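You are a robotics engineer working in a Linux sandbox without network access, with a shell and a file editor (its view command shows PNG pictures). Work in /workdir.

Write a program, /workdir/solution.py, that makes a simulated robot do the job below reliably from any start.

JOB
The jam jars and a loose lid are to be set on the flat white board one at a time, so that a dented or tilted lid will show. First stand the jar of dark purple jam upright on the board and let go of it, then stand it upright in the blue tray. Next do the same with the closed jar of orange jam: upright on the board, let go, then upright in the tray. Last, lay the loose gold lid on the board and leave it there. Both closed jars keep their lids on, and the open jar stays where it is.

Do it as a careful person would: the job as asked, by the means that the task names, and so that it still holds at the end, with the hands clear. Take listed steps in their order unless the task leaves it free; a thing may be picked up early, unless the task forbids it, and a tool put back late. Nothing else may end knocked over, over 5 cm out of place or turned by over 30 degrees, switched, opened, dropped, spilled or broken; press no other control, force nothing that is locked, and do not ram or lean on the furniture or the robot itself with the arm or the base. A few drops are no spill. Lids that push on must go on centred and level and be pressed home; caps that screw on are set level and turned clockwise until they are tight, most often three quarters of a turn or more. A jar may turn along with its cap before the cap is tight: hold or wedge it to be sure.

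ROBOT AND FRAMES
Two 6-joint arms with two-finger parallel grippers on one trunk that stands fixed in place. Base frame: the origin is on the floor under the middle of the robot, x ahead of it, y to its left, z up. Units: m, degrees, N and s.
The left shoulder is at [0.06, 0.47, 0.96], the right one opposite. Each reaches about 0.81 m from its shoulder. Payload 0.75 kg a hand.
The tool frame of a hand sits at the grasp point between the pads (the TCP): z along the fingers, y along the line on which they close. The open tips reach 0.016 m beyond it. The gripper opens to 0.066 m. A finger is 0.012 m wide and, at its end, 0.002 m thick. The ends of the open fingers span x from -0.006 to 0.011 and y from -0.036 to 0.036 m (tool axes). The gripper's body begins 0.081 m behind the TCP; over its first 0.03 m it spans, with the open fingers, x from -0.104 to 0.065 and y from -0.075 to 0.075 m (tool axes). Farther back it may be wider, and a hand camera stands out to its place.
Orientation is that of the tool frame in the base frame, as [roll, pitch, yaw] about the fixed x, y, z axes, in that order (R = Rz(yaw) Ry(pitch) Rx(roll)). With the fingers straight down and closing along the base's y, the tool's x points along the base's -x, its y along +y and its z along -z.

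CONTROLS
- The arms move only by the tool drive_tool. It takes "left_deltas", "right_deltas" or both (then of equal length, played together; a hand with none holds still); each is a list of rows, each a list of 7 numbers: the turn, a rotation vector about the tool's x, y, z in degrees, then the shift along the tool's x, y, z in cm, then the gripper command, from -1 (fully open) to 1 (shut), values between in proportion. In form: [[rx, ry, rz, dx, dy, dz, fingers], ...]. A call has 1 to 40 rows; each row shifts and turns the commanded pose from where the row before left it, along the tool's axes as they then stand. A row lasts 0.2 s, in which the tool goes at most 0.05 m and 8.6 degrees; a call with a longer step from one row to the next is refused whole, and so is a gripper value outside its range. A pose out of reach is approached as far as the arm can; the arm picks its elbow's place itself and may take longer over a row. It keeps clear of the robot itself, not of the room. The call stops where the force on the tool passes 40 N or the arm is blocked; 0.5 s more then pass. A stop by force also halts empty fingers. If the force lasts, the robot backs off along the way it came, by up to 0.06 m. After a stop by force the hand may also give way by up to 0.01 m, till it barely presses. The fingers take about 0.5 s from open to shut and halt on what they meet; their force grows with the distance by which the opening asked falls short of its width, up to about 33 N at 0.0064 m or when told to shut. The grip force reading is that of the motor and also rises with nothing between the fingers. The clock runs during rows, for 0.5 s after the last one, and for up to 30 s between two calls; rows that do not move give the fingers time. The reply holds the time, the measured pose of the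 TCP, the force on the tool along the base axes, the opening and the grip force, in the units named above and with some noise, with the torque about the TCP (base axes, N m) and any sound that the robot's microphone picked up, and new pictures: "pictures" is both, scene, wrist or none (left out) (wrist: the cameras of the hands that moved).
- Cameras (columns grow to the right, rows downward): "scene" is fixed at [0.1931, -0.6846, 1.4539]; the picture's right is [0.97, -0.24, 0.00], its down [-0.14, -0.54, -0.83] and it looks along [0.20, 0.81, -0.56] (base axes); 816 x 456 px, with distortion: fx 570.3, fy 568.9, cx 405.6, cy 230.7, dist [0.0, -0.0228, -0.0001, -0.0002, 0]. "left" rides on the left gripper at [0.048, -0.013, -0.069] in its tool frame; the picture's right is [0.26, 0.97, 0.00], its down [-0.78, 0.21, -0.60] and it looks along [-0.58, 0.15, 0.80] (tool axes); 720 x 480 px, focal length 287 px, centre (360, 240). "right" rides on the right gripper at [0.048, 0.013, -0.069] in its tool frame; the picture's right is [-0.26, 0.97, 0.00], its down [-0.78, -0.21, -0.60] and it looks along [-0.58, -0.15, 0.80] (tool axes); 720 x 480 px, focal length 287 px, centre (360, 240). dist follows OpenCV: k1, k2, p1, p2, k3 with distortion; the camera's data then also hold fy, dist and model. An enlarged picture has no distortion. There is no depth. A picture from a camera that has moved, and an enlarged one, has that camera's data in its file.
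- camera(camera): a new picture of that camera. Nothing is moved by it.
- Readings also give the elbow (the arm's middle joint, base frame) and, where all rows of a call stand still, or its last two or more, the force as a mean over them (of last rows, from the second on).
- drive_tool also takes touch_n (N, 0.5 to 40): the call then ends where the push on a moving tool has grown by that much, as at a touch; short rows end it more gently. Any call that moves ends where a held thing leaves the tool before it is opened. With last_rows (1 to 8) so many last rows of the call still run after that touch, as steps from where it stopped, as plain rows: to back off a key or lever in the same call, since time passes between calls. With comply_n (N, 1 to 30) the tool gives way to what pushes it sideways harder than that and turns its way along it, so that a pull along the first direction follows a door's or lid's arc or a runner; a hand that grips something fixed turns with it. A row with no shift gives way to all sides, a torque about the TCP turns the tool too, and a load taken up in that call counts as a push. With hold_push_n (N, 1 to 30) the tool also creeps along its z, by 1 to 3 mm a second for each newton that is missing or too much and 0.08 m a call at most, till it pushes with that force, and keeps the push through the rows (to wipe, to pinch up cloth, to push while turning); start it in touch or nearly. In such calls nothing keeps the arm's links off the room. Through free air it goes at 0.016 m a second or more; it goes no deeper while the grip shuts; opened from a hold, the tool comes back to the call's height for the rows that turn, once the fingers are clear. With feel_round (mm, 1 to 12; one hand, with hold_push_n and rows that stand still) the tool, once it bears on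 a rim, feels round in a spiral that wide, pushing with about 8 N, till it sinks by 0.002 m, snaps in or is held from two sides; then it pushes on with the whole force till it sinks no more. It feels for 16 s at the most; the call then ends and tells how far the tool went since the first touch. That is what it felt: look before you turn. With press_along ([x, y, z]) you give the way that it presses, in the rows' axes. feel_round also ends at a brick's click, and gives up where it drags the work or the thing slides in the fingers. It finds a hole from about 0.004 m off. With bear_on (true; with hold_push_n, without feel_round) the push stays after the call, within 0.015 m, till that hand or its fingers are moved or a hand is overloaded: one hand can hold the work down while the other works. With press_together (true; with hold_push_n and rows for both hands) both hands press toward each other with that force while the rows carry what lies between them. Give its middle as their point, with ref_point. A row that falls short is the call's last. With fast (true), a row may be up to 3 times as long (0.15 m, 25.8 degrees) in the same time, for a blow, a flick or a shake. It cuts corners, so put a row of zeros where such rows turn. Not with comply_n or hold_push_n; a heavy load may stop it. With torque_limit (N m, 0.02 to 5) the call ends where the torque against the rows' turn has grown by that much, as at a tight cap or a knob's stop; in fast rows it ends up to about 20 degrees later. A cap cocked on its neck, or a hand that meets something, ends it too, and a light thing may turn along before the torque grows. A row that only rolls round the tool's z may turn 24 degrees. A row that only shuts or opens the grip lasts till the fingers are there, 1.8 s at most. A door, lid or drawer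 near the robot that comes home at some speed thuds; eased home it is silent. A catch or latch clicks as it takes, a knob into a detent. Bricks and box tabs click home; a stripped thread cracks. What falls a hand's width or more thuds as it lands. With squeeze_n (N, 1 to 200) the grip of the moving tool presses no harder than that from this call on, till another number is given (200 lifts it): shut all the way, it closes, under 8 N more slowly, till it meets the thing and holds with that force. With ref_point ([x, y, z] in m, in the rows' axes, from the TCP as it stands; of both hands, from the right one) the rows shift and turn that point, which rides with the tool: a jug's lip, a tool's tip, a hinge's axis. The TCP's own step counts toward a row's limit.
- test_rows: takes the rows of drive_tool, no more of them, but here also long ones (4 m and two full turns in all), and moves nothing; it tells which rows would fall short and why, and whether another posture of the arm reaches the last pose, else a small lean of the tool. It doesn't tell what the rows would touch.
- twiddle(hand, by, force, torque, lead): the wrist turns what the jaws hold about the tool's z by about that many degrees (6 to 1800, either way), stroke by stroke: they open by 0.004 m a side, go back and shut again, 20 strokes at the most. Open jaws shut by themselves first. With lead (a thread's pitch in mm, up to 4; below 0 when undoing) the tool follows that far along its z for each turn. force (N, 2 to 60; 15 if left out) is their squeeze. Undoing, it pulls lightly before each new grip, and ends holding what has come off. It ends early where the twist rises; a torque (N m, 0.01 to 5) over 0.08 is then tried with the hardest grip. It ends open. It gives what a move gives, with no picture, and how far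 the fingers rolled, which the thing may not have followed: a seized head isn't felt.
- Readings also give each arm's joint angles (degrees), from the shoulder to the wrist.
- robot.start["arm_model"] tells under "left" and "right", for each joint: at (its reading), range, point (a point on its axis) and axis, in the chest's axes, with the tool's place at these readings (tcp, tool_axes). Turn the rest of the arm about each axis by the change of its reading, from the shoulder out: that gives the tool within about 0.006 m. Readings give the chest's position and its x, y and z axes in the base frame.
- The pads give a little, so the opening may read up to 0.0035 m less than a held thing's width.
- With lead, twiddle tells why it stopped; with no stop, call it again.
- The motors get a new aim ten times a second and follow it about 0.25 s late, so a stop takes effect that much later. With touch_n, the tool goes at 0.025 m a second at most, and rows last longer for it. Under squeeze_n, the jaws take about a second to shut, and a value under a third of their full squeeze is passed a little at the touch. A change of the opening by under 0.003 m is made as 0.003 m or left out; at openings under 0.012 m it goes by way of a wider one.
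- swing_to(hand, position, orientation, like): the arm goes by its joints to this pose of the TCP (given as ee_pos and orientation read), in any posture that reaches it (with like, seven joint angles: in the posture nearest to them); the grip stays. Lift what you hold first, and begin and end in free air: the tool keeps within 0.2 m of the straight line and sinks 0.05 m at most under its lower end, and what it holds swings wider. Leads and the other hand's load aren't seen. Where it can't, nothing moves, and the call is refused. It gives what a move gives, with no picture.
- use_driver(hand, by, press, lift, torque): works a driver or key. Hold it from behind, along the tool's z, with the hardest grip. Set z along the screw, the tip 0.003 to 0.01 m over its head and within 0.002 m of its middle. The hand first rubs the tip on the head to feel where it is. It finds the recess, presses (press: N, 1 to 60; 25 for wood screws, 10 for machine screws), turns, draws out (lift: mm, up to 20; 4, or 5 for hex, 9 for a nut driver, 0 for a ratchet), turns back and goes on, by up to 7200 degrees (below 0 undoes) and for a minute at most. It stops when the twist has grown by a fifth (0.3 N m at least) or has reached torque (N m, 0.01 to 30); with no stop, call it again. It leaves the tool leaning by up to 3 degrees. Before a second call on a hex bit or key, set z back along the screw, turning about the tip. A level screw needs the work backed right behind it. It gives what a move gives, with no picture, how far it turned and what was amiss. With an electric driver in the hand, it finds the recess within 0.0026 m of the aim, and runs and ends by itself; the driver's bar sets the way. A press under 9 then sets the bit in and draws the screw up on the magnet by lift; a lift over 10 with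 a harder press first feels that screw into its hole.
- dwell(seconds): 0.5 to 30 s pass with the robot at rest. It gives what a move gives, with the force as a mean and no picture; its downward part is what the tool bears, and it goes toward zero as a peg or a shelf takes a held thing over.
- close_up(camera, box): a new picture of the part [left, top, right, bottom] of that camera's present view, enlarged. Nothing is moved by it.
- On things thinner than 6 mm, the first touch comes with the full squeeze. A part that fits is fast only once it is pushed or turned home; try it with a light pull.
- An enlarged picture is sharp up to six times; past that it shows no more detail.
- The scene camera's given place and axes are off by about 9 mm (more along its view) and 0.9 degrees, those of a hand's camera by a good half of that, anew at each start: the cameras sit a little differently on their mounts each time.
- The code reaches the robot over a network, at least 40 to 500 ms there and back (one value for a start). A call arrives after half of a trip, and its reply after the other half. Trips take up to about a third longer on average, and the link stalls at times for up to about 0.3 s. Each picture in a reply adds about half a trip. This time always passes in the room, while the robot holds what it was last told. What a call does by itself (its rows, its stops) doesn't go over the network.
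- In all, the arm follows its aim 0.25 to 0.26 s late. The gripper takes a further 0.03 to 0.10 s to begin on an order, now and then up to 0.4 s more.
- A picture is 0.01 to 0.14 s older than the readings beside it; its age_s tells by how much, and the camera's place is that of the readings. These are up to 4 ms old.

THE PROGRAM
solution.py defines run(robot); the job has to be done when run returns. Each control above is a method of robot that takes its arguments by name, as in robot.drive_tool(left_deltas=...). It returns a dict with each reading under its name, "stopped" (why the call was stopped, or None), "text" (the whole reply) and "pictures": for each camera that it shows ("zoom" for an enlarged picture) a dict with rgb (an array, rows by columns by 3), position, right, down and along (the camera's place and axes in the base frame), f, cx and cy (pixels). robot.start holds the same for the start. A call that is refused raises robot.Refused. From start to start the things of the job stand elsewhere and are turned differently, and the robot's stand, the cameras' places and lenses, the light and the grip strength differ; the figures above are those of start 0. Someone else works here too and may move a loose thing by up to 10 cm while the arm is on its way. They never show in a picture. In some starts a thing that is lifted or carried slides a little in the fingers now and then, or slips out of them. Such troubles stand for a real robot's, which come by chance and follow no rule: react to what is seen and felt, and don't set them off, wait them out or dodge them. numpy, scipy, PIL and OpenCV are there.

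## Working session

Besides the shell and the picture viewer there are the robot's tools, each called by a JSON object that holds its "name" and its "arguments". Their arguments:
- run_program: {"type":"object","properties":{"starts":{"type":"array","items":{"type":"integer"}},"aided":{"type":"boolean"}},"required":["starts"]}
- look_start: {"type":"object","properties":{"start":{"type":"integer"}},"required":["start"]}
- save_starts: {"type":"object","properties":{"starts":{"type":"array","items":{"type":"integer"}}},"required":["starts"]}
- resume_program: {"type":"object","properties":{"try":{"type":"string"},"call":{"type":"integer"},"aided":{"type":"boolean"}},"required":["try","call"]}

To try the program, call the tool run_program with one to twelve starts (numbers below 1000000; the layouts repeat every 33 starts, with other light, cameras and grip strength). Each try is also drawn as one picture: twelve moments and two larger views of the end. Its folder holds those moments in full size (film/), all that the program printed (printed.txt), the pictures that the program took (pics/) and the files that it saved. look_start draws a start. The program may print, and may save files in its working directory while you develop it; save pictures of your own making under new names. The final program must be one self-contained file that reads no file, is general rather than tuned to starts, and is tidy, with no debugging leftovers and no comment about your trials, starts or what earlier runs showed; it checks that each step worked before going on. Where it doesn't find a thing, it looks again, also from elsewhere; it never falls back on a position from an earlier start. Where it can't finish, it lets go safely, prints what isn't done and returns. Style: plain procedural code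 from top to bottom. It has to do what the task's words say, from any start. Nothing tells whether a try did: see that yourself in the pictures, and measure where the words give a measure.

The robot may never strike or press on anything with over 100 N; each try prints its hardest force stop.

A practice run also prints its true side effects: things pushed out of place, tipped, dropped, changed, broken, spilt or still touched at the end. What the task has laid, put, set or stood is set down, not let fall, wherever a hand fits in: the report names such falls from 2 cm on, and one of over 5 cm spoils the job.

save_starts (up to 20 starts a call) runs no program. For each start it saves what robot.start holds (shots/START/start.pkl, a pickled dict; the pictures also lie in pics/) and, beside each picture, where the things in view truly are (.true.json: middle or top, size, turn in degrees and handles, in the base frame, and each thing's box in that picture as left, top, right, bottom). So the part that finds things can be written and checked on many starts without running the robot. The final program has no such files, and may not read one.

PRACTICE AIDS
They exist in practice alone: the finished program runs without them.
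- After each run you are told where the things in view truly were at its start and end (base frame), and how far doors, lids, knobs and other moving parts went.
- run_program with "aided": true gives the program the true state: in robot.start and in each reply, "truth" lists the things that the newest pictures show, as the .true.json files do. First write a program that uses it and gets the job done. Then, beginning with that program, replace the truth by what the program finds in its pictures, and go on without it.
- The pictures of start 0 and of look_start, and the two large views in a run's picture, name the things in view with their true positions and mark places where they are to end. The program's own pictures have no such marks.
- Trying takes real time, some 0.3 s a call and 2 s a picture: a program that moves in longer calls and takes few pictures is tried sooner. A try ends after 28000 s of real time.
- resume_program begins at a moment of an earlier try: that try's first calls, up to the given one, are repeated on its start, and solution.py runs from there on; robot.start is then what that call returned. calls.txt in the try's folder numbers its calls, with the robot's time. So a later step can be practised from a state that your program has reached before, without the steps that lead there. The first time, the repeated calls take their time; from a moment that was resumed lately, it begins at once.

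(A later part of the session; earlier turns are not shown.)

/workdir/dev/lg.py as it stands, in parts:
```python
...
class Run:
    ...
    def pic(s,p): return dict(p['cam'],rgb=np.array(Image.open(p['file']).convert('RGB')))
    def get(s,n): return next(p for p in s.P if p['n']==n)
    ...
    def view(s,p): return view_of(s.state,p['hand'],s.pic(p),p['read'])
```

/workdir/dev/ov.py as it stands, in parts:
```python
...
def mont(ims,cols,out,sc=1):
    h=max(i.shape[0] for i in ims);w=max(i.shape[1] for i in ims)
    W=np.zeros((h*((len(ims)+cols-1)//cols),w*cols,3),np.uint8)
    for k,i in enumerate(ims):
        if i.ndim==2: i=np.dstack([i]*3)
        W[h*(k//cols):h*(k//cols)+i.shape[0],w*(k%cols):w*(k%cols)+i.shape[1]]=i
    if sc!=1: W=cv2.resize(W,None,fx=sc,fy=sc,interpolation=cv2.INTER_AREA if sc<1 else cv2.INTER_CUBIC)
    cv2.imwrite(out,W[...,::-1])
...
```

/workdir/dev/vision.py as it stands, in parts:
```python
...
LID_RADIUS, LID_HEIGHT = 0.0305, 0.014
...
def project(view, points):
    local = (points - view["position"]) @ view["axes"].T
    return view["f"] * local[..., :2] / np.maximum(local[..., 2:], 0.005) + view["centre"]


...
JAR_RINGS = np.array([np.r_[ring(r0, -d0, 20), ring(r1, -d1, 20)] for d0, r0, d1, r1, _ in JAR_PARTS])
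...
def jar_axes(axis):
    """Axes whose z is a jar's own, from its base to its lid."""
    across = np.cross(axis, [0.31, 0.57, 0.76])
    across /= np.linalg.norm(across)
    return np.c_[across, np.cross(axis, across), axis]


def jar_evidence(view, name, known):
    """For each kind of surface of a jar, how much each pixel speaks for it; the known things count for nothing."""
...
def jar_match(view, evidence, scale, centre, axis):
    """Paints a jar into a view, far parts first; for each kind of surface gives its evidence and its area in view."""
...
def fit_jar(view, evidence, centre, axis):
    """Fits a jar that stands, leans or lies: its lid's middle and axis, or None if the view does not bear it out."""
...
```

{"name": "run_program", "arguments": {"starts": [25,70,84,53,54,55,56,57,58,61,62,64], "aided": true}}

```text
start 25: the program ran to its end; ended at 303 s after 249 calls; force stops 0; side effects: jam jar tipped; picture: runs/015_start25/film.png
truly, at the start (base frame, m): blueberry jam jar middle [0.436, 0.295, 0.891], turned -146.0 degrees; melamine offcut middle [0.322, 0.136, 0.847], turned 79.0 degrees; hardware kit tray middle [0.564, 0.056, 0.859], turned -36.0 degrees; apricot jam jar middle [0.319, -0.091, 0.891], turned -42.0 degrees; lid middle [0.34, -0.22, 0.847], turned 90.0 degrees; lid middle [0.319, -0.091, 0.939], turned -42.0 degrees; lid middle [0.436, 0.295, 0.939], turned -146.0 degrees; apricot jam jar middle [0.57, -0.249, 0.891], turned 137.0 degrees
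truly, at the end (base frame, m): blueberry jam jar middle [0.468, 0.199, 0.875], turned 83.0 degrees; melamine offcut middle [0.322, 0.136, 0.847], turned 79.0 degrees; hardware kit tray middle [0.608, 0.036, 0.859], turned -37.0 degrees; apricot jam jar middle [0.319, -0.091, 0.891], turned -42.0 degrees; lid middle [0.34, -0.22, 0.847], turned 90.0 degrees; lid middle [0.319, -0.091, 0.939], turned -42.0 degrees; fan heater heat dial middle [0.48, 0.585, 1.073], turned to 0.0 degrees (shut 0.0, open 120.0); lid middle [0.516, 0.194, 0.876], turned 83.0 degrees; apricot jam jar middle [0.57, -0.249, 0.891], turned 137.0 degrees
truly, parts that move: fan heater heat dial turns from 0 (shut) to 120 (open) degrees: 0 at the start, 0 to 0 on the way, 0 at the end
Trying again: the left hand lost what it held
Trying again: the fallen purple jar is not where it was
Trying again: the fallen purple jar is not where it was
Trying again: the fallen purple jar is not where it was
Trying again: the fallen purple jar is not where it was
Trying again: the fallen purple jar is not where it was
Trying again: the fallen purple jar is not where it was
Trying again: the fallen purple jar is not where it was
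Trying again: the fallen purple jar is not where it was
Stopped: the purple lid could not be brought to the tray
Not done: the purple jar to the tray
Not done: the orange jar to the board
Not done: the orange jar to the tray
Not done: the loose lid to the board

start 70: the program ran to its end; ended at 550 s after 410 calls; force stops 0; side effects: none; picture: runs/015_start70/film.png
truly, at the start (base frame, m): blueberry jam jar middle [0.413, 0.298, 0.891], turned 180.0 degrees; melamine offcut middle [0.343, 0.142, 0.847], turned -82.0 degrees; hardware kit tray middle [0.674, 0.215, 0.859], turned 176.0 degrees; apricot jam jar middle [0.494, -0.03, 0.891], turned 170.0 degrees; lid middle [0.39, -0.12, 0.847], turned 90.0 degrees; lid middle [0.413, 0.298, 0.939], turned 180.0 degrees; lid middle [0.494, -0.03, 0.939], turned 170.0 degrees; apricot jam jar middle [0.529, -0.145, 0.891], turned -68.0 degrees
truly, at the end (base frame, m): blueberry jam jar middle [0.638, 0.297, 0.895], turned -171.0 degrees; melamine offcut middle [0.343, 0.143, 0.847], turned -82.0 degrees; hardware kit tray middle [0.674, 0.215, 0.859], turned 176.0 degrees; apricot jam jar middle [0.628, 0.17, 0.895], turned -152.0 degrees; lid middle [0.346, 0.143, 0.862], turned 91.0 degrees; cleaning sponge middle [0.46, -0.47, 0.856]; apricot jam jar middle [0.529, -0.145, 0.891], turned -68.0 degrees; lid middle [0.638, 0.297, 0.943], turned -171.0 degrees
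truly, parts that move: fan heater heat dial turns from 0 (shut) to 120 (open) degrees: 0 at the start, 0 to 0 on the way, 0 at the end; vanity unit right door turns from 0 (shut) to 100 (open) degrees: 0 at the start, 0 to 0 on the way, 0 at the end; cutlery unit top drawer slides from 0 (shut) to 400 (open) mm: 0 at the start, 0 to 0 on the way, 0 at the end; vanity unit left door turns from 0 (shut) to 100 (open) degrees: 0 at the start, 0 to 0 on the way, 0 at the end
Done.

start 84: the program ran to its end; ended at 419 s after 401 calls; force stops 0; side effects: none; picture: runs/015_start84/film.png
truly, at the start (base frame, m): blueberry jam jar middle [0.495, 0.28, 0.891], turned -51.0 degrees; melamine offcut middle [0.387, 0.107, 0.847], turned -42.0 degrees; hardware kit tray middle [0.656, 0.056, 0.859], turned 174.0 degrees; apricot jam jar middle [0.465, -0.098, 0.891], turned 165.0 degrees; lid middle [0.44, -0.22, 0.847], turned 90.0 degrees; lid middle [0.465, -0.098, 0.939], turned 165.0 degrees; fan heater heat dial middle [0.58, 0.585, 1.073], turned to 0.0 degrees (shut 0.0, open 120.0); fan heater middle [0.58, 0.65, 0.965], turned -90.0 degrees; apricot jam jar middle [0.603, -0.238, 0.891], turned -115.0 degrees; lid middle [0.495, 0.28, 0.939], turned -51.0 degrees
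truly, at the end (base frame, m): blueberry jam jar middle [0.622, 0.135, 0.895], turned -69.0 degrees; melamine offcut middle [0.387, 0.107, 0.847], turned -42.0 degrees; hardware kit tray middle [0.656, 0.056, 0.859], turned 174.0 degrees; apricot jam jar middle [0.609, 0.008, 0.895], turned 148.0 degrees; lid middle [0.389, 0.11, 0.862], turned 108.0 degrees; fan heater heat dial middle [0.58, 0.585, 1.073], turned to 0.0 degrees (shut 0.0, open 120.0)
truly, parts that move: fan heater heat dial turns from 0 (shut) to 120 (open) degrees: 0 at the start, 0 to 0 on the way, 0 at the end; cutlery unit top drawer slides from 0 (shut) to 400 (open) mm: 0 at the start, 0 to 0 on the way, 0 at the end; vanity unit right door turns from 0 (shut) to 100 (open) degrees: 0 at the start, 0 to 0 on the way, 0 at the end; vanity unit left door turns from 0 (shut) to 100 (open) degrees: 0 at the start, 0 to 0 on the way, 0 at the end
Done.

start 53: the program ran to its end; ended at 427 s after 363 calls; force stops 0; side effects: none; picture: runs/015_start53/film.png
truly, at the start (base frame, m): blueberry jam jar middle [0.318, 0.226, 0.891], turned -57.0 degrees; melamine offcut middle [0.304, 0.058, 0.847], turned 121.0 degrees; hardware kit tray middle [0.533, 0.05, 0.859], turned -11.0 degrees; apricot jam jar middle [0.348, -0.099, 0.891], turned 109.0 degrees; lid middle [0.34, -0.22, 0.847], turned 90.0 degrees; lid middle [0.318, 0.226, 0.939], turned -57.0 degrees; lid middle [0.348, -0.099, 0.939], turned 109.0 degrees; apricot jam jar middle [0.443, -0.21, 0.891], turned -10.0 degrees; fan heater heat dial middle [0.48, 0.585, 1.073], turned to 0.0 degrees (shut 0.0, open 120.0)
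truly, at the end (base frame, m): blueberry jam jar middle [0.523, 0.103, 0.895], turned -51.0 degrees; melamine offcut middle [0.304, 0.058, 0.847], turned 121.0 degrees; hardware kit tray middle [0.533, 0.05, 0.859], turned -11.0 degrees; apricot jam jar middle [0.47, -0.015, 0.895], turned 101.0 degrees; lid middle [0.304, 0.061, 0.862], turned 114.0 degrees; apricot jam jar middle [0.443, -0.21, 0.891], turned -10.0 degrees; fan heater heat dial middle [0.48, 0.585, 1.073], turned to 0.0 degrees (shut 0.0, open 120.0); lid middle [0.523, 0.103, 0.943], turned -51.0 degrees; lid middle [0.47, -0.015, 0.943], turned 101.0 degrees
truly, parts that move: fan heater heat dial turns from 0 (shut) to 120 (open) degrees: 0 at the start, 0 to 0 on the way, 0 at the end; cutlery unit top drawer slides from 0 (shut) to 400 (open) mm: 0 at the start, 0 to 0 on the way, 0 at the end; vanity unit right door turns from 0 (shut) to 100 (open) degrees: -0 at the start, -0 to -0 on the way, 0 at the end; vanity unit left door turns from 0 (shut) to 100 (open) degrees: 0 at the start, 0 to 0 on the way, 0 at the end
Done.

start 54: the program ran to its end; ended at 400 s after 385 calls; force stops 0; side effects: none; picture: runs/015_start54/film.png
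truly, at the start (base frame, m): blueberry jam jar middle [0.407, 0.352, 0.891], turned -54.0 degrees; melamine offcut middle [0.355, 0.104, 0.847], turned -125.0 degrees; hardware kit tray middle [0.641, 0.176, 0.859], turned 145.0 degrees; apricot jam jar middle [0.389, -0.044, 0.891], turned -64.0 degrees; lid middle [0.39, -0.17, 0.847], turned 90.0 degrees; lid middle [0.389, -0.044, 0.939], turned -64.0 degrees; lid middle [0.407, 0.352, 0.939], turned -54.0 degrees; apricot jam jar middle [0.493, -0.164, 0.891], turned -60.0 degrees; fan heater heat dial middle [0.53, 0.635, 1.073], turned to 0.0 degrees (shut 0.0, open 120.0)
truly, at the end (base frame, m): blueberry jam jar middle [0.652, 0.266, 0.895], turned -54.0 degrees; melamine offcut middle [0.355, 0.104, 0.847], turned -125.0 degrees; hardware kit tray middle [0.641, 0.176, 0.859], turned 145.0 degrees; apricot jam jar middle [0.579, 0.16, 0.895], turned -34.0 degrees; lid middle [0.357, 0.107, 0.862], turned 99.0 degrees; apricot jam jar middle [0.493, -0.164, 0.891], turned -60.0 degrees; lid middle [0.579, 0.16, 0.943], turned -34.0 degrees; fan heater heat dial middle [0.53, 0.635, 1.073], turned to 0.0 degrees (shut 0.0, open 120.0); cleaning sponge middle [0.46, -0.52, 0.856]
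truly, parts that move: fan heater heat dial turns from 0 (shut) to 120 (open) degrees: 0 at the start, 0 to 0 on the way, 0 at the end; cutlery unit top drawer slides from 0 (shut) to 400 (open) mm: 0 at the start, 0 to 0 on the way, 0 at the end; vanity unit right door turns from 0 (shut) to 100 (open) degrees: 0 at the start, 0 to 0 on the way, 0 at the end; vanity unit left door turns from 0 (shut) to 100 (open) degrees: 0 at the start, 0 to 0 on the way, 0 at the end
Done.

start 55: the program ran to its end; ended at 369 s after 363 calls; force stops 0; side effects: none; picture: runs/015_start55/film.png
truly, at the start (base frame, m): blueberry jam jar middle [0.36, 0.148, 0.891], turned 96.0 degrees; melamine offcut middle [0.348, 0.012, 0.847], turned 70.0 degrees; hardware kit tray middle [0.589, 0.138, 0.859], turned -158.0 degrees; apricot jam jar middle [0.407, -0.13, 0.891], turned 4.0 degrees; lid middle [0.39, -0.22, 0.847], turned 90.0 degrees; lid middle [0.36, 0.148, 0.939], turned 96.0 degrees; lid middle [0.407, -0.13, 0.939], turned 4.0 degrees; apricot jam jar middle [0.552, -0.278, 0.891], turned -180.0 degrees
truly, at the end (base frame, m): blueberry jam jar middle [0.584, 0.217, 0.895], turned 117.0 degrees; melamine offcut middle [0.347, 0.012, 0.847], turned 70.0 degrees; hardware kit tray middle [0.589, 0.138, 0.859], turned -158.0 degrees; apricot jam jar middle [0.558, 0.094, 0.895], turned 52.0 degrees; lid middle [0.346, 0.017, 0.862], turned 111.0 degrees; fan heater heat dial middle [0.53, 0.585, 1.073], turned to 0.0 degrees (shut 0.0, open 120.0); lid middle [0.584, 0.217, 0.943], turned 117.0 degrees; apricot jam jar middle [0.552, -0.278, 0.891], turned -180.0 degrees; lid middle [0.558, 0.094, 0.943], turned 52.0 degrees
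truly, parts that move: fan heater heat dial turns from 0 (shut) to 120 (open) degrees: 0 at the start, 0 to 0 on the way, 0 at the end; cutlery unit top drawer slides from 0 (shut) to 400 (open) mm: 0 at the start, 0 to 0 on the way, 0 at the end; vanity unit right door turns from 0 (shut) to 100 (open) degrees: 0 at the start, 0 to 0 on the way, 0 at the end; vanity unit left door turns from 0 (shut) to 100 (open) degrees: 0 at the start, 0 to 0 on the way, 0 at the end
Done.

start 56: the program ran to its end; ended at 465 s after 386 calls; force stops 0; side effects: none; picture: runs/015_start56/film.png
truly, at the start (base frame, m): blueberry jam jar middle [0.347, 0.22, 0.891], turned 123.0 degrees; melamine offcut middle [0.299, 0.05, 0.847], turned -6.0 degrees; hardware kit tray middle [0.579, 0.076, 0.859], turned -15.0 degrees; apricot jam jar middle [0.368, -0.107, 0.891], turned -95.0 degrees; lid middle [0.34, -0.22, 0.847], turned 90.0 degrees; lid middle [0.347, 0.22, 0.939], turned 123.0 degrees; lid middle [0.368, -0.107, 0.939], turned -96.0 degrees; apricot jam jar middle [0.452, -0.22, 0.891], turned -98.0 degrees
truly, at the end (base frame, m): blueberry jam jar middle [0.557, 0.162, 0.895], turned 132.0 degrees; melamine offcut middle [0.299, 0.05, 0.847], turned -6.0 degrees; hardware kit tray middle [0.579, 0.076, 0.859], turned -15.0 degrees; apricot jam jar middle [0.523, 0.038, 0.895], turned -66.0 degrees; lid middle [0.302, 0.051, 0.862], turned 115.0 degrees; apricot jam jar middle [0.452, -0.22, 0.891], turned -98.0 degrees; lid middle [0.557, 0.162, 0.943], turned 132.0 degrees; lid middle [0.523, 0.038, 0.943], turned -66.0 degrees
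truly, parts that move: fan heater heat dial turns from 0 (shut) to 120 (open) degrees: 0 at the start, 0 to 0 on the way, 0 at the end; cutlery unit top drawer slides from 0 (shut) to 400 (open) mm: 0 at the start, 0 to 0 on the way, 0 at the end; vanity unit right door turns from 0 (shut) to 100 (open) degrees: 0 at the start, 0 to 0 on the way, 0 at the end; vanity unit left door turns from 0 (shut) to 100 (open) degrees: 0 at the start, 0 to 0 on the way, 0 at the end
Done.

start 57: the program ran to its end; ended at 396 s after 386 calls; force stops 0; side effects: none; picture: runs/015_start57/film.png
truly, at the start (base frame, m): blueberry jam jar middle [0.368, 0.263, 0.891], turned -70.0 degrees; melamine offcut middle [0.331, 0.07, 0.847], turned -107.0 degrees; hardware kit tray middle [0.556, 0.031, 0.859], turned -178.0 degrees; apricot jam jar middle [0.359, -0.09, 0.891], turned 78.0 degrees; lid middle [0.39, -0.22, 0.847], turned 90.0 degrees; lid middle [0.359, -0.09, 0.939], turned 78.0 degrees; lid middle [0.368, 0.263, 0.939], turned -70.0 degrees; apricot jam jar middle [0.541, -0.235, 0.891], turned 135.0 degrees
truly, at the end (base frame, m): blueberry jam jar middle [0.529, 0.076, 0.895], turned -76.0 degrees; melamine offcut middle [0.331, 0.07, 0.847], turned -107.0 degrees; hardware kit tray middle [0.556, 0.031, 0.859], turned -178.0 degrees; apricot jam jar middle [0.513, -0.04, 0.895], turned 68.0 degrees; lid middle [0.33, 0.073, 0.862], turned 116.0 degrees; fan heater heat dial middle [0.53, 0.585, 1.073], turned to 0.0 degrees (shut 0.0, open 120.0); apricot jam jar middle [0.541, -0.235, 0.891], turned 135.0 degrees; lid middle [0.529, 0.076, 0.943], turned -76.0 degrees; lid middle [0.513, -0.04, 0.943], turned 68.0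 degrees
truly, parts that move: fan heater heat dial turns from 0 (shut) to 120 (open) degrees: 0 at the start, 0 to 0 on the way, 0 at the end; cutlery unit top drawer slides from 0 (shut) to 400 (open) mm: 0 at the start, 0 to 0 on the way, 0 at the end; vanity unit right door turns from 0 (shut) to 100 (open) degrees: 0 at the start, 0 to 0 on the way, 0 at the end; vanity unit left door turns from 0 (shut) to 100 (open) degrees: 0 at the start, 0 to 0 on the way, 0 at the end
Done.

start 58: the program ran to its end; ended at 410 s after 395 calls; force stops 0; side effects: none; picture: runs/015_start58/film.png
truly, at the start (base frame, m): blueberry jam jar middle [0.436, 0.295, 0.891], turned -146.0 degrees; melamine offcut middle [0.322, 0.136, 0.847], turned 79.0 degrees; hardware kit tray middle [0.564, 0.056, 0.859], turned -36.0 degrees; apricot jam jar middle [0.319, -0.091, 0.891], turned -42.0 degrees; lid middle [0.34, -0.22, 0.847], turned 90.0 degrees; lid middle [0.319, -0.091, 0.939], turned -42.0 degrees; lid middle [0.436, 0.295, 0.939], turned -146.0 degrees; fan heater heat dial middle [0.48, 0.585, 1.073], turned to 0.0 degrees (shut 0.0, open 120.0); apricot jam jar middle [0.57, -0.249, 0.891], turned 137.0 degrees
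truly, at the end (base frame, m): blueberry jam jar middle [0.575, 0.143, 0.895], turned -155.0 degrees; melamine offcut middle [0.322, 0.136, 0.847], turned 79.0 degrees; hardware kit tray middle [0.564, 0.056, 0.859], turned -36.0 degrees; apricot jam jar middle [0.498, 0.041, 0.895], turned -19.0 degrees; lid middle [0.323, 0.135, 0.862], turned 103.0 degrees; fan heater heat dial middle [0.48, 0.585, 1.073], turned to 0.0 degrees (shut 0.0, open 120.0); lid middle [0.575, 0.143, 0.943], turned -155.0 degrees; lid middle [0.498, 0.041, 0.943], turned -19.0 degrees; apricot jam jar middle [0.57, -0.249, 0.891], turned 137.0 degrees
truly, parts that move: fan heater heat dial turns from 0 (shut) to 120 (open) degrees: 0 at the start, 0 to 0 on the way, 0 at the end; cutlery unit top drawer slides from 0 (shut) to 400 (open) mm: 0 at the start, 0 to 0 on the way, 0 at the end; vanity unit right door turns from 0 (shut) to 100 (open) degrees: 0 at the start, 0 to 0 on the way, 0 at the end; vanity unit left door turns from 0 (shut) to 100 (open) degrees: 0 at the start, 0 to 0 on the way, 0 at the end
Done.

start 61: the program ran to its end; ended at 372 s after 364 calls; force stops 0; side effects: none; picture: runs/015_start61/film.png
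truly, at the start (base frame, m): blueberry jam jar middle [0.334, 0.189, 0.891], turned -2.0 degrees; melamine offcut middle [0.31, -0.018, 0.847], turned 69.0 degrees; hardware kit tray middle [0.565, 0.093, 0.859], turned -53.0 degrees; apricot jam jar middle [0.391, -0.17, 0.891], turned -163.0 degrees; lid middle [0.34, -0.27, 0.847], turned 90.0 degrees; lid middle [0.391, -0.17, 0.939], turned -163.0 degrees; lid middle [0.334, 0.189, 0.939], turned -2.0 degrees; apricot jam jar middle [0.498, -0.282, 0.891], turned 67.0 degrees
truly, at the end (base frame, m): blueberry jam jar middle [0.582, 0.16, 0.895], turned 13.0 degrees; melamine offcut middle [0.31, -0.018, 0.847], turned 69.0 degrees; hardware kit tray middle [0.565, 0.093, 0.859], turned -53.0 degrees; apricot jam jar middle [0.478, 0.079, 0.895], turned -122.0 degrees; lid middle [0.311, -0.018, 0.862], turned 116.0 degrees; fan heater heat dial middle [0.48, 0.535, 1.073], turned to 0.0 degrees (shut 0.0, open 120.0); apricot jam jar middle [0.498, -0.282, 0.891], turned 67.0 degrees; lid middle [0.478, 0.079, 0.943], turned -122.0 degrees; lid middle [0.582, 0.16, 0.943], turned 13.0 degrees; fan heater middle [0.48, 0.6, 0.965], turned -90.0 degrees
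truly, parts that move: fan heater heat dial turns from 0 (shut) to 120 (open) degrees: 0 at the start, 0 to 0 on the way, 0 at the end; cutlery unit top drawer slides from 0 (shut) to 400 (open) mm: 0 at the start, 0 to 0 on the way, 0 at the end; vanity unit right door turns from 0 (shut) to 100 (open) degrees: 0 at the start, 0 to 0 on the way, 0 at the end; vanity unit left door turns from 0 (shut) to 100 (open) degrees: 0 at the start, 0 to 0 on the way, 0 at the end
Done.

start 62: the program ran to its end; ended at 393 s after 396 calls; force stops 0; side effects: none; picture: runs/015_start62/film.png
truly, at the start (base frame, m): blueberry jam jar middle [0.503, 0.314, 0.891], turned -32.0 degrees; melamine offcut middle [0.339, 0.128, 0.847], turned -4.0 degrees; hardware kit tray middle [0.554, 0.026, 0.859], turned -173.0 degrees; apricot jam jar middle [0.383, -0.023, 0.891], turned -11.0 degrees; lid middle [0.39, -0.17, 0.847], turned 90.0 degrees; lid middle [0.383, -0.023, 0.939], turned -11.0 degrees; fan heater middle [0.53, 0.7, 0.965], turned -90.0 degrees; fan heater heat dial middle [0.53, 0.635, 1.073], turned to 0.0 degrees (shut 0.0, open 120.0); apricot jam jar middle [0.629, -0.203, 0.891], turned -71.0 degrees
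truly, at the end (base frame, m): blueberry jam jar middle [0.567, 0.101, 0.895], turned -48.0 degrees; melamine offcut middle [0.339, 0.128, 0.847], turned -4.0 degrees; hardware kit tray middle [0.554, 0.026, 0.859], turned -173.0 degrees; apricot jam jar middle [0.51, -0.008, 0.895], turned -10.0 degrees; lid middle [0.342, 0.132, 0.862], turned 101.0 degrees; lid middle [0.567, 0.101, 0.943], turned -48.0 degrees; cleaning sponge middle [0.46, -0.52, 0.856]; fan heater heat dial middle [0.53, 0.635, 1.073], turned to 0.0 degrees (shut 0.0, open 120.0); lid middle [0.51, -0.008, 0.943], turned -10.0 degrees
truly, parts that move: fan heater heat dial turns from 0 (shut) to 120 (open) degrees: 0 at the start, 0 to 0 on the way, 0 at the end; cutlery unit top drawer slides from 0 (shut) to 400 (open) mm: 0 at the start, 0 to 0 on the way, 0 at the end; vanity unit right door turns from 0 (shut) to 100 (open) degrees: -0 at the start, -0 to -0 on the way, 0 at the end; vanity unit left door turns from 0 (shut) to 100 (open) degrees: 0 at the start, 0 to 0 on the way, 0 at the end
Done.

start 64: the program ran to its end; ended at 535 s after 373 calls; force stops 0; side effects: none; picture: runs/015_start64/film.png
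truly, at the start (base frame, m): blueberry jam jar middle [0.32, 0.313, 0.891], turned -100.0 degrees; melamine offcut middle [0.354, 0.167, 0.847], turned 146.0 degrees; hardware kit tray middle [0.613, 0.161, 0.859], turned 135.0 degrees; apricot jam jar middle [0.388, -0.079, 0.891], turned 22.0 degrees; lid middle [0.39, -0.17, 0.847], turned 90.0 degrees; lid middle [0.388, -0.079, 0.939], turned 22.0 degrees; lid middle [0.32, 0.313, 0.939], turned -100.0 degrees; apricot jam jar middle [0.535, -0.176, 0.891], turned 50.0 degrees; fan heater middle [0.53, 0.7, 0.965], turned -90.0 degrees
truly, at the end (base frame, m): blueberry jam jar middle [0.621, 0.227, 0.895], turned -94.0 degrees; melamine offcut middle [0.354, 0.167, 0.847], turned 146.0 degrees; hardware kit tray middle [0.613, 0.161, 0.859], turned 135.0 degrees; apricot jam jar middle [0.532, 0.137, 0.895], turned 55.0 degrees; lid middle [0.355, 0.172, 0.862], turned 88.0 degrees; lid middle [0.532, 0.137, 0.943], turned 55.0 degrees; apricot jam jar middle [0.535, -0.176, 0.891], turned 50.0 degrees; lid middle [0.621, 0.227, 0.943], turned -94.0 degrees; cleaning sponge middle [0.46, -0.52, 0.856]
truly, parts that move: fan heater heat dial turns from 0 (shut) to 120 (open) degrees: 0 at the start, 0 to 0 on the way, 0 at the end; cutlery unit top drawer slides from 0 (shut) to 400 (open) mm: 0 at the start, 0 to 0 on the way, 0 at the end; vanity unit right door turns from 0 (shut) to 100 (open) degrees: 0 at the start, 0 to 0 on the way, 0 at the end; vanity unit left door turns from 0 (shut) to 100 (open) degrees: 0 at the start, 0 to 0 on the way, 0 at the end
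Done.
```

```bash
cd /workdir; grep -n "lost what" runs/015_start25/trace.txt | head -2; n=$(grep -n "lost what" runs/015_start25/trace.txt | head -1 | cut -d: -f1); sed -n "$((n-16)),$((n+62))p" runs/015_start25/trace.txt | sed -E 's/ +/ /g' | cut -c1-250
```

```text
237:172.7 !! carry_to Trouble('the left hand lost what it held')
238:172.7 !! deliver Trouble('the left hand lost what it held')
165.8 things {board:[0.3214, 0.1379, 1.3722], loose:[0.3389, -0.2207, 0.8465], orange:[0.3184, -0.0923, 0.939], purple:[0.3233, 0.1315, 0.955], tray:[0.5655, 0.0564, 2.4993], open:[0.5676, -0.2498, 0.939]}
165.8 TRUTH blu [0.326, 0.128, 0.907] t1 ; mel [0.322, 0.136, 0.847] t0 ; har [0.564, 0.056, 0.859] t0 ; apr [0.319, -0.091, 0.891] t0 ; lid [0.34, -0.22, 0.847] t0 ; lid [0.326, 0.128, 0.955] t1 ; lid [0.319, -0.091, 0.939] t0 ; apr [0.57, -0.249, 0
165.8 >> deliver (, purple, {hand:left, tilt:0.6981, heading:-0.9117, goal:tray, near:None})
165.8 >> carry_to (, purple, {hand:left, tilt:0.6981, heading:-0.9117, goal:tray, near:None}, [0.574, 0.1462, 0.943], -0.5622)
165.8 #142 camera left
165.8 nearest_lid (<view>, [0.3241, 0.1302, 0.9538], 0.0250) -> {centre:[0.3227, 0.1305, 0.9551], axis:[-0.0215, -0.0175, 0.9996], fit:0.9444, seen:0.9444, kind:purple}
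165.8 lid_in_hand (, left, purple, 0.6981) -> [0.0008, -0.0, 0.0045]
167.8 #143 l cmd [0.6, -0.7, 27.5] g1 at [0.3187, 0.1284, 0.9641] F [0.5, -0.9, -16.8] q [-4, 123, -1, 21] gap 0.0601 13.5 
168.7 #144 l cmd [2.2, -0.9, 9.9] g1 at [0.3204, 0.1283, 0.9732] F [0.9, -4.2, -13.6] q [-5, 123, -2, 21] gap 0.0601 13.7 
169.5 #145 l cmd [0.0, 0.0, 0.0] g1 at [0.3205, 0.1281, 0.9739] F [2.9, -4.7, -12.4] q [-5, 123, -2, 21] gap 0.0601 13.3 
169.5 #146 camera left
169.5 nearest_lid (<view>, [0.3239, 0.131, 0.9681], 0.0250) -> {centre:[0.3225, 0.1312, 0.9691], axis:[-0.0391, 0.001, 0.9992], fit:0.9167, seen:0.9167, kind:purple}
169.5 lid_in_hand (, left, purple, 0.6981) -> [0.0009, -0.0, 0.0048]
169.5 #147 camera right
169.5 goal_in_view (, <view>, tray) -> True
172.7 #148 l cmd [26.4, 11.4, -12.0] g1 at [0.3478, 0.1365, 0.9866] F [0.1, 1.1, -1.6] q [-5, 121, -3, 21] gap 0.0561 0.2 stopped in row 4 (left hand): the held thing left the tool; the commanded pose is now the measured one 
172.7 !! carry_to Trouble('the left hand lost what it held')
172.7 !! deliver Trouble('the left hand lost what it held')
172.7 >> recover (, purple, {hand:left, tilt:0.6981, heading:-0.9117, goal:tray, near:None})
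172.7 recover -> False
172.7 things {board:[0.3214, 0.1379, 1.3722], loose:[0.3389, -0.2207, 0.8465], orange:[0.3184, -0.0923, 0.939], purple:[0.3233, 0.1315, 0.969], tray:[0.5655, 0.0564, 2.4993], open:[0.5676, -0.2498, 0.939]}
172.7 TRUTH blu [0.464, 0.162, 0.875] t90 ; mel [0.322, 0.136, 0.847] t0 ; har [0.608, 0.036, 0.859] t0 ; apr [0.319, -0.091, 0.891] t0 ; lid [0.34, -0.22, 0.847] t0 ; lid [0.511, 0.157, 0.876] t90 ; lid [0.319, -0.091, 0.939] t0 ; apr [0.57, -0.249,
172.7 >> let_go (, left)
173.9 #149 l cmd [0.0, 0.0, 0.0] g-1 at [0.3483, 0.1365, 0.9868] F [2.5, -1.3, 3.2] q [-5, 121, -3, 21] gap 0.066 0.2 
175.6 #150 l cmd [1.5, -1.8, 40.0] g-1 at [0.3489, 0.1351, 1.0133] F [1.2, -0.4, -10.0] q [-6, 117, -2, 27] gap 0.066 0.0 
177.0 #151 l cmd [-36.4, 41.8, 15.5] g-1 at [0.3151, 0.1739, 1.0386] F [10.4, -10.3, 0.8] q [-18, 124, -3, 30] gap 0.066 0.1 
177.0 let_go -> None
177.0 >> search (, purple)
177.9 #152 l cmd [0.0, 0.0, 0.0] g-1 at [0.3147, 0.1744, 1.0383] F [10.5, -10.2, 1.1] q [-18, 124, -3, 30] gap 0.066 0.1 
177.9 #153 camera left
177.9 note_lids (, <view>, (purple, purple, orange)) -> {orange:[0.3117, -0.0799, 0.939]}
177.9 fit_jar (<view>, <(480, 720, 6)>, [0.4587, 0.2059, 0.9352], [0.6428, 0.0, 0.766]) -> None
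177.9 fit_jar (<view>, <(480, 720, 6)>, [0.4586, 0.2059, 0.9353], [0.604, -0.2198, 0.766]) -> None
177.9 fit_jar (<view>, <(480, 720, 6)>, [0.22, -0.2008, 0.8689], [0.1632, 0.9254, -0.342]) -> None
177.9 fit_jar (<view>, <(480, 720, 6)>, [0.22, -0.2005, 0.869], [0.4698, 0.8138, -0.342]) -> None
177.9 fit_jar (<view>, <(480, 720, 6)>, [0.3023, -0.281, 0.869], [0.9397, 0.0, -0.342]) -> None
177.9 fit_jar (<view>, <(480, 720, 6)>, [0.3023, -0.2812, 0.8689], [0.883, -0.3214, -0.342]) -> None
177.9 fit_jar (<view>, <(480, 720, 6)>, [0.2127, -0.1632, 0.8748], [0.9397, 0.342, 0.0]) -> None
177.9 fit_jar (<view>, <(480, 720, 6)>, [0.2112, -0.1763, 0.8689], [0.1632, 0.9254, -0.342]) -> None
177.9 find_jar (<view>, <(480, 720, 6)>) -> None
177.9 spot_in (, <view>, purple) -> None
177.9 #154 camera right
177.9 note_lids (, <view>, (purple, purple, orange)) -> {}
177.9 fit_jar (<view>, <(480, 720, 6)>, [0.5231, 0.1939, 0.8749], [0.766, -0.6428, 0.0]) -> {centre:[0.522, 0.1974, 0.8733], axis:[0.9567, -0.2752, 0.0951], score:0.4656, jam:0.3220}
177.9 fit_jar (<view>, <(480, 720, 6)>, [0.5231, 0.1939, 0.8749], [0.9397, -0.342, 0.0]) -> {centre:[0.5216, 0.1965, 0.8735], axis:[0.9564, -0.2801, 0.0834], score:0.4625, jam:0.3195}
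177.9 find_jar (<view>, <(480, 720, 6)>) -> {centre:[0.522, 0.1974, 0.8733], axis:[0.9567, -0.2752, 0.0951], score:0.4656, jam:0.3220}
177.9 spot_in (, <view>, purple) -> [0.9567, -0.2752, 0.0951]
177.9 search -> [0.9567, -0.2752, 0.0951]
177.9 things {board:[0.3214, 0.1379, 1.3722], loose:[0.3389, -0.2207, 0.8465], orange:[0.3184, -0.0923, 0.939], purple:[0.522, 0.1974, 0.8733], tray:[0.5655, 0.0564, 2.4993], open:[0.5676, -0.2498, 0.939]}
177.9 TRUTH blu [0.468, 0.199, 0.875] t90 ; mel [0.322, 0.136, 0.847] t0 ; har [0.608, 0.036, 0.859] t0 ; apr [0.319, -0.091, 0.891] t0 ; lid [0.34, -0.22, 0.847] t0 ; lid [0.319, -0.091, 0.939] t0 ; lid [0.516, 0.194, 0.876] t90 ; apr [0.57, -0.249,
177.9 plan_transfer (, purple, [0.4742, 0.2111, 0.991], None, [0.4742, 0.2111, 0.991], (left)) -> {hand:left, tilt:0.4887, heading:-0.5586, goal:None, near:[0.4742, 0.2111, 0.991]}
177.9 plan_transfer (, purple, [0.4742, 0.2111, 0.991], None, [0.4742, 0.2111, 0.991], (right)) -> None
177.9 >> watch_goal (, {hand:left, tilt:0.4887, heading:-0.5586, goal:None, near:[0.4742, 0.2111, 0.991], axes:<(3, 3)>})
183.8 #155 r cmd [-68.4, -72.7, 65.4] g-1 at [0.2697, -0.2993, 1.1955] F [-7.6, -6.0, -11.9] q [-18, 82, -6, 106] gap 0.066 0.1 
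184.7 #156 r cmd [-0.9, -0.1, -8.8] g-1 at [0.2686, -0.2994, 1.191] F [-1.7, 1.1, 4.7] q [-17, 83, -5, 106] gap 0.066 0.1 
185.6 #157 r cmd [0.0, 0.0, 0.0] g-1 at [0.2686, -0.2995, 1.1907] F [-1.8, 0.8, 2.6] q [-17, 83, -5, 106] gap 0.066 0.1 
185.6 #158 camera right
185.6 watch_goal -> None
185.6 plan_righting (, purple, [0.9567, -0.2752, 0.0951]) -> {hand:left, tilt:0.4887, heading:-0.5586, goal:None, near:[0.4742, 0.2111, 0.991], axes:<(3, 3)>}
185.6 >> grasp_fallen (, purple, [0.9567, -0.2752, 0.0951], {hand:left, tilt:0.4887, heading:-0.5586, goal:None, near:[0.4742, 0.2111, 0.991], axes:<(3, 3)>})
188.1 #159 l cmd [176.4, 96.8, -81.1] g-1 at [0.5286, 0.2282, 1.0413] F [-22.7, 7.7, -9.2] q [30, 54, 20, 89] gap 0.066 0.0 
189.3 #160 l cmd [-3.7, 2.0, -61.9] g-1 at [0.5283, 0.2285, 0.9645] F [24.5, -8.1, 2.8] q [30, 67, 20, 76] gap 0.066 0.1 
190.2 #161 l cmd [0.0, 0.0, 0.0] g-1 at [0.528, 0.2285, 0.9631] F [24.2, -8.1, 2.6] q [30, 68, 20, 76] gap 0.066 0.2 
190.2 #162 camera left
190.2 fit_jar (<view>, <(480, 720, 6)>, [0.522, 0.1974, 0.8733], [0.9567, -0.2752, 0.0951]) -> {centre:[0.5135, 0.2004, 0.8842], axis:[0.9873, -0.0451, 0.152], score:0.4116, jam:0.2808}
192.4 #163 l cmd [-0.8, 0.1, 92.0] g-1 at [0.5293, 0.2278, 1.0549] F [-7.1, 2.6, -9.7] q [29, 52, 19, 90] gap 0.066 0.1 
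193.7 #164 l cmd [2.0, -0.8, -40.2] g-1 at [0.5294, 0.2274, 1.0358] F [1.1, -0.5, 5.3] q [30, 54, 19, 89] gap 0.066 0.1 
195.0 #165 l cmd [-9.1, 8.8, 16.7] g-1 at [0.5227, 0.2355, 1.0302] F [26.0, -8.5, 7.3] q [28, 59, 20, 87] gap 0.066 0.0 
196.2 #166 l cmd [-0.3, 0.2, -52.5] g-1 at [0.5216, 0.2357, 0.9785] F [23.9, -7.0, 2.0] q [27, 70, 21, 76] gap 0.066 0.2 
197.1 #167 l cmd [0.0, 0.0, 0.0] g-1 at [0.5215, 0.2358, 0.9784] F [12.6, -5.0, -2.5] q [27, 70, 21, 76] gap 0.066 0.1 
197.1 #168 camera left
197.1 fit_jar (<view>, <(480, 720, 6)>, [0.5135, 0.2004, 0.8842], [0.9873, -0.0451, 0.152]) -> None
197.1 fit_jar (<view>, <(480, 720, 6)>, [0.5098, 0.2089, 0.91], [0.9063, 0.0, 0.4226]) -> None
197.1 fit_jar (<view>, <(480, 720, 6)>, [0.5098, 0.2089, 0.91], [0.8517, -0.31, 0.4226]) -> None
197.1 fit_jar (<view>, <(480, 720, 6)>, [0.5058, 0.2089, 0.8749], [0.9397, -0.342, 0.0]) -> None
197.1 fit_jar (<view>, <(480, 720, 6)>, [0.507, 0.207, 0.8689], [0.883, -0.3214, -0.342]) -> {centre:[0.5013, 0.202, 0.889], axis:[0.8866, -0.4143, -0.2057], score:0.4423, jam:0.3688}
197.1 find_jar (<view>, <(480, 720, 6)>) -> {centre:[0.5013, 0.202, 0.889], axis:[0.8866, -0.4143, -0.2057], score:0.4423, jam:0.3688}
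200.5 #169 l cmd [1.9, 0.0, 61.6] g-1 at [0.5225, 0.2352, 1.0386] F [-3.2, 0.9, -7.7] q [27, 59, 20, 87] gap 0.066 0.2 
201.7 #170 l cmd [-10.9, 9.1, -8.5] g-1 at [0.5127, 0.2439, 1.0321] F [25.6, -7.3, 6.5] q [24, 66, 25, 83] gap 0.066 0.1 
```

```bash
cd /workdir; cat dev/showfit.py; cat /tmp/show.py; grep -E "camera|!!|search ->|plan_righting|spot_in" runs/015_start25/trace.txt | sed -n '/^177.9/,$p' | sed -E 's/ +/ /g' | cut -c1-120 | head -48
```

```text
"""showfit.py RUN:n[:x,y,z] ... -> m.png: picture with nearest_lid fit (red), true lid (green), and goldness"""
import sys; sys.path.insert(0,'/workdir/dev')
from lg import *
ims=[]
for a in sys.argv[1:]:
    a=a.split(':'); R=Run(a[0]); p=R.get(int(a[1])); v=R.view(p); im=R.pic(p)['rgb'].copy()
    L=[np.array(t['centre']) for t in p['truth'] or [] if t['name']=='lid']; tr=min(L,key=lambda c:np.linalg.norm(c-v['tcp'])) if L else None
    place=np.array(eval(a[2])) if len(a)>2 else tr
    lid=nearest_lid(v,place,.03); print(a,tr,lid and {k:np.round(x,4).tolist() if k!='kind' else x for k,x in lid.items()}, 'range',round(np.linalg.norm(place-v['position']),3))
    g=np.uint8(np.dstack([goldness(v,np.linalg.norm(place-v['position'])<NEAR)]*3)*255)
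    for I in (im,g):
        if lid: cv2.polylines(I,[np.int32(cv2.convexHull(np.float32(project(v,LID_SHAPE@jar_axes(lid['axis']).T+lid['centre']))))],True,(255,0,0),1)
    ims+=[im,g]
mont(ims,4 if len(ims)>4 else 2,'/workdir/m.png',.55)
import sys; sys.path.insert(0,'/workdir/dev')
from lg import *
ims=[]
for a in sys.argv[2:]:
    run,ns=a.split(':'); R=Run(run)
    for n in ns.split(','):
        p=min(R.P,key=lambda p:abs(p['n']-int(n))); im=R.pic(p)['rgb'].copy(); cv2.putText(im,f"{run[-2:]} {p['hand'][0]}{p['n']}",(10,470),0,1,(0,255,0),2); ims.append(im)
mont(ims,min(len(ims),2 if len(ims)<5 else 3),'/workdir/m.png',float(sys.argv[1]))
177.9 #153 camera left
177.9 spot_in (, <view>, purple) -> None
177.9 #154 camera right
177.9 spot_in (, <view>, purple) -> [0.9567, -0.2752, 0.0951]
185.6 #158 camera right
185.6 plan_righting (, purple, [0.9567, -0.2752, 0.0951]) -> {hand:left, tilt:0.4887, heading:-0.5586, goal:None, near:[
190.2 #162 camera left
197.1 #168 camera left
203.9 #173 camera left
203.9 !! grasp_fallen Trouble('the fallen purple jar is not where it was')
209.3 #177 camera left
209.3 spot_in (, <view>, purple) -> None
209.3 #178 camera right
209.3 spot_in (, <view>, purple) -> [0.9513, -0.2348, 0.1998]
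209.3 #179 camera right
209.3 plan_righting (, purple, [0.9513, -0.2348, 0.1998]) -> {hand:left, tilt:0.4887, heading:-0.5954, goal:None, near:[
215.8 #183 camera left
215.8 !! grasp_fallen Trouble('the fallen purple jar is not where it was')
222.3 #187 camera left
222.3 spot_in (, <view>, purple) -> None
222.3 #188 camera right
222.3 spot_in (, <view>, purple) -> [0.9568, -0.222, 0.1879]
222.3 #189 camera right
222.3 plan_righting (, purple, [0.9568, -0.222, 0.1879]) -> {hand:left, tilt:0.4887, heading:-0.5940, goal:None, near:[0
228.5 #193 camera left
228.5 !! grasp_fallen Trouble('the fallen purple jar is not where it was')
234.0 #197 camera left
234.0 spot_in (, <view>, purple) -> None
234.0 #198 camera right
234.0 spot_in (, <view>, purple) -> [0.9456, -0.2476, 0.2111]
234.0 #199 camera right
234.0 plan_righting (, purple, [0.9456, -0.2476, 0.2111]) -> {hand:left, tilt:0.4887, heading:-0.6019, goal:None, near:[
240.9 #203 camera left
240.9 !! grasp_fallen Trouble('the fallen purple jar is not where it was')
246.3 #207 camera left
246.3 spot_in (, <view>, purple) -> None
246.3 #208 camera right
246.3 spot_in (, <view>, purple) -> [0.9507, -0.2386, 0.1983]
246.3 #209 camera right
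246.3 plan_righting (, purple, [0.9507, -0.2386, 0.1983]) -> {hand:left, tilt:0.4887, heading:-0.5942, goal:None, near:[
252.7 #213 camera left
252.7 !! grasp_fallen Trouble('the fallen purple jar is not where it was')
259.5 #217 camera left
259.5 spot_in (, <view>, purple) -> None
259.5 #218 camera right
259.5 spot_in (, <view>, purple) -> [0.9475, -0.2466, 0.2034]
259.5 #219 camera right
259.5 plan_righting (, purple, [0.9475, -0.2466, 0.2034]) -> {hand:left, tilt:0.4887, heading:-0.6010, goal:None, near:[
```

```bash
cd /workdir; python3 /tmp/show.py 0.62 015_start25:153,154,162,168,173,178
```

```text
(no output)
```

View /workdir/m.png

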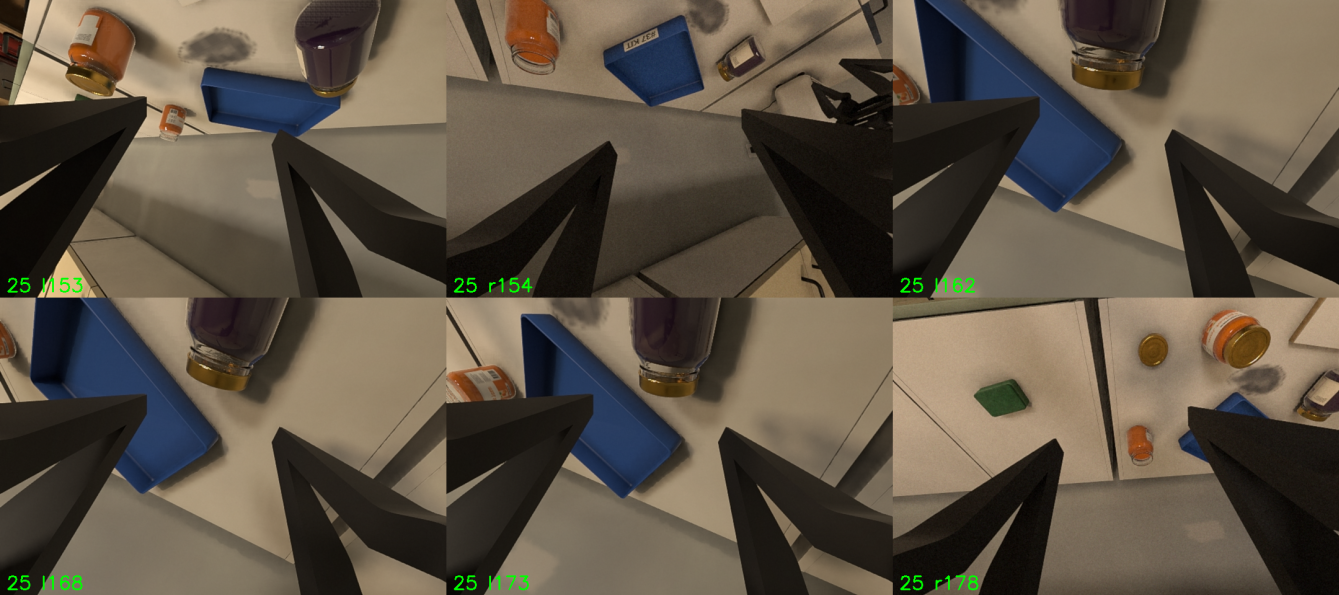

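```bash
cd /workdir; cat > /tmp/d.py <<'E'
import sys; sys.path.insert(0,'/workdir/dev')
from lg import *
R=Run('015_start25'); ims=[]
c=np.array([0.516,0.194,0.8755]); a=c-[0.468,0.199,0.875]; a/=np.linalg.norm(a)
for n in (162,168,173,183):
    p=R.get(n); v=R.view(p); ev=jar_evidence(v,'purple',[]); im=R.pic(p)['rgb'].copy()
    w=2*LID_RADIUS*v['f']/np.linalg.norm(c-v['position']); print(n,v['position'].round(3),'at truth',(np.array(jar_match(v,ev,1,c,a))/w**2).round(3).tolist())
    j=fit_jar(v,ev,c,a); print('  ',j)
    for rings,col in [(JAR_RINGS@jar_axes(a).T+c,(0,255,0))]+([(JAR_RINGS@jar_axes(j['axis']).T+j['centre'],(255,0,0))] if j else []):
        for r in rings: cv2.polylines(im,[np.int32(cv2.convexHull(np.float32(project(v,r))))],True,col,1)
    e=np.uint8(np.clip(np.dstack([ev[...,1]+.45,ev[...,3]*2+.4,0*ev[...,1]]),0,1)*255)
    ims+=[im[:240,180:540],e[:240,180:540]]
mont(ims,4,'/workdir/m.png',1.0)
E
python3 /tmp/d.py
```

```text
162 [0.479 0.262 1.031] at truth [[0.0, 0.136, 0.0, 0.184, 0.114], [1.135, 0.336, 0.0, 0.78, 0.66]]
   {'centre': array([0.51377129, 0.20022194, 0.88853275]), 'axis': array([ 0.9862922 , -0.0413849 ,  0.15973409]), 'score': np.float64(0.41247485321760974), 'jam': np.float64(0.28121445069732354)}
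168 [0.472 0.263 1.048] at truth [[0.0, 0.132, 0.0, 0.168, 0.199], [1.311, 0.329, 0.0, 0.702, 1.026]]
   None
173 [0.461 0.284 1.049] at truth [[0.0, 0.122, 0.0, 0.148, 0.299], [0.969, 0.311, 0.0, 0.601, 1.477]]
   None
183 [0.457 0.254 1.036] at truth [[0.0, 0.136, 0.0, 0.169, 0.175], [1.377, 0.329, 0.0, 0.676, 0.932]]
   None
```

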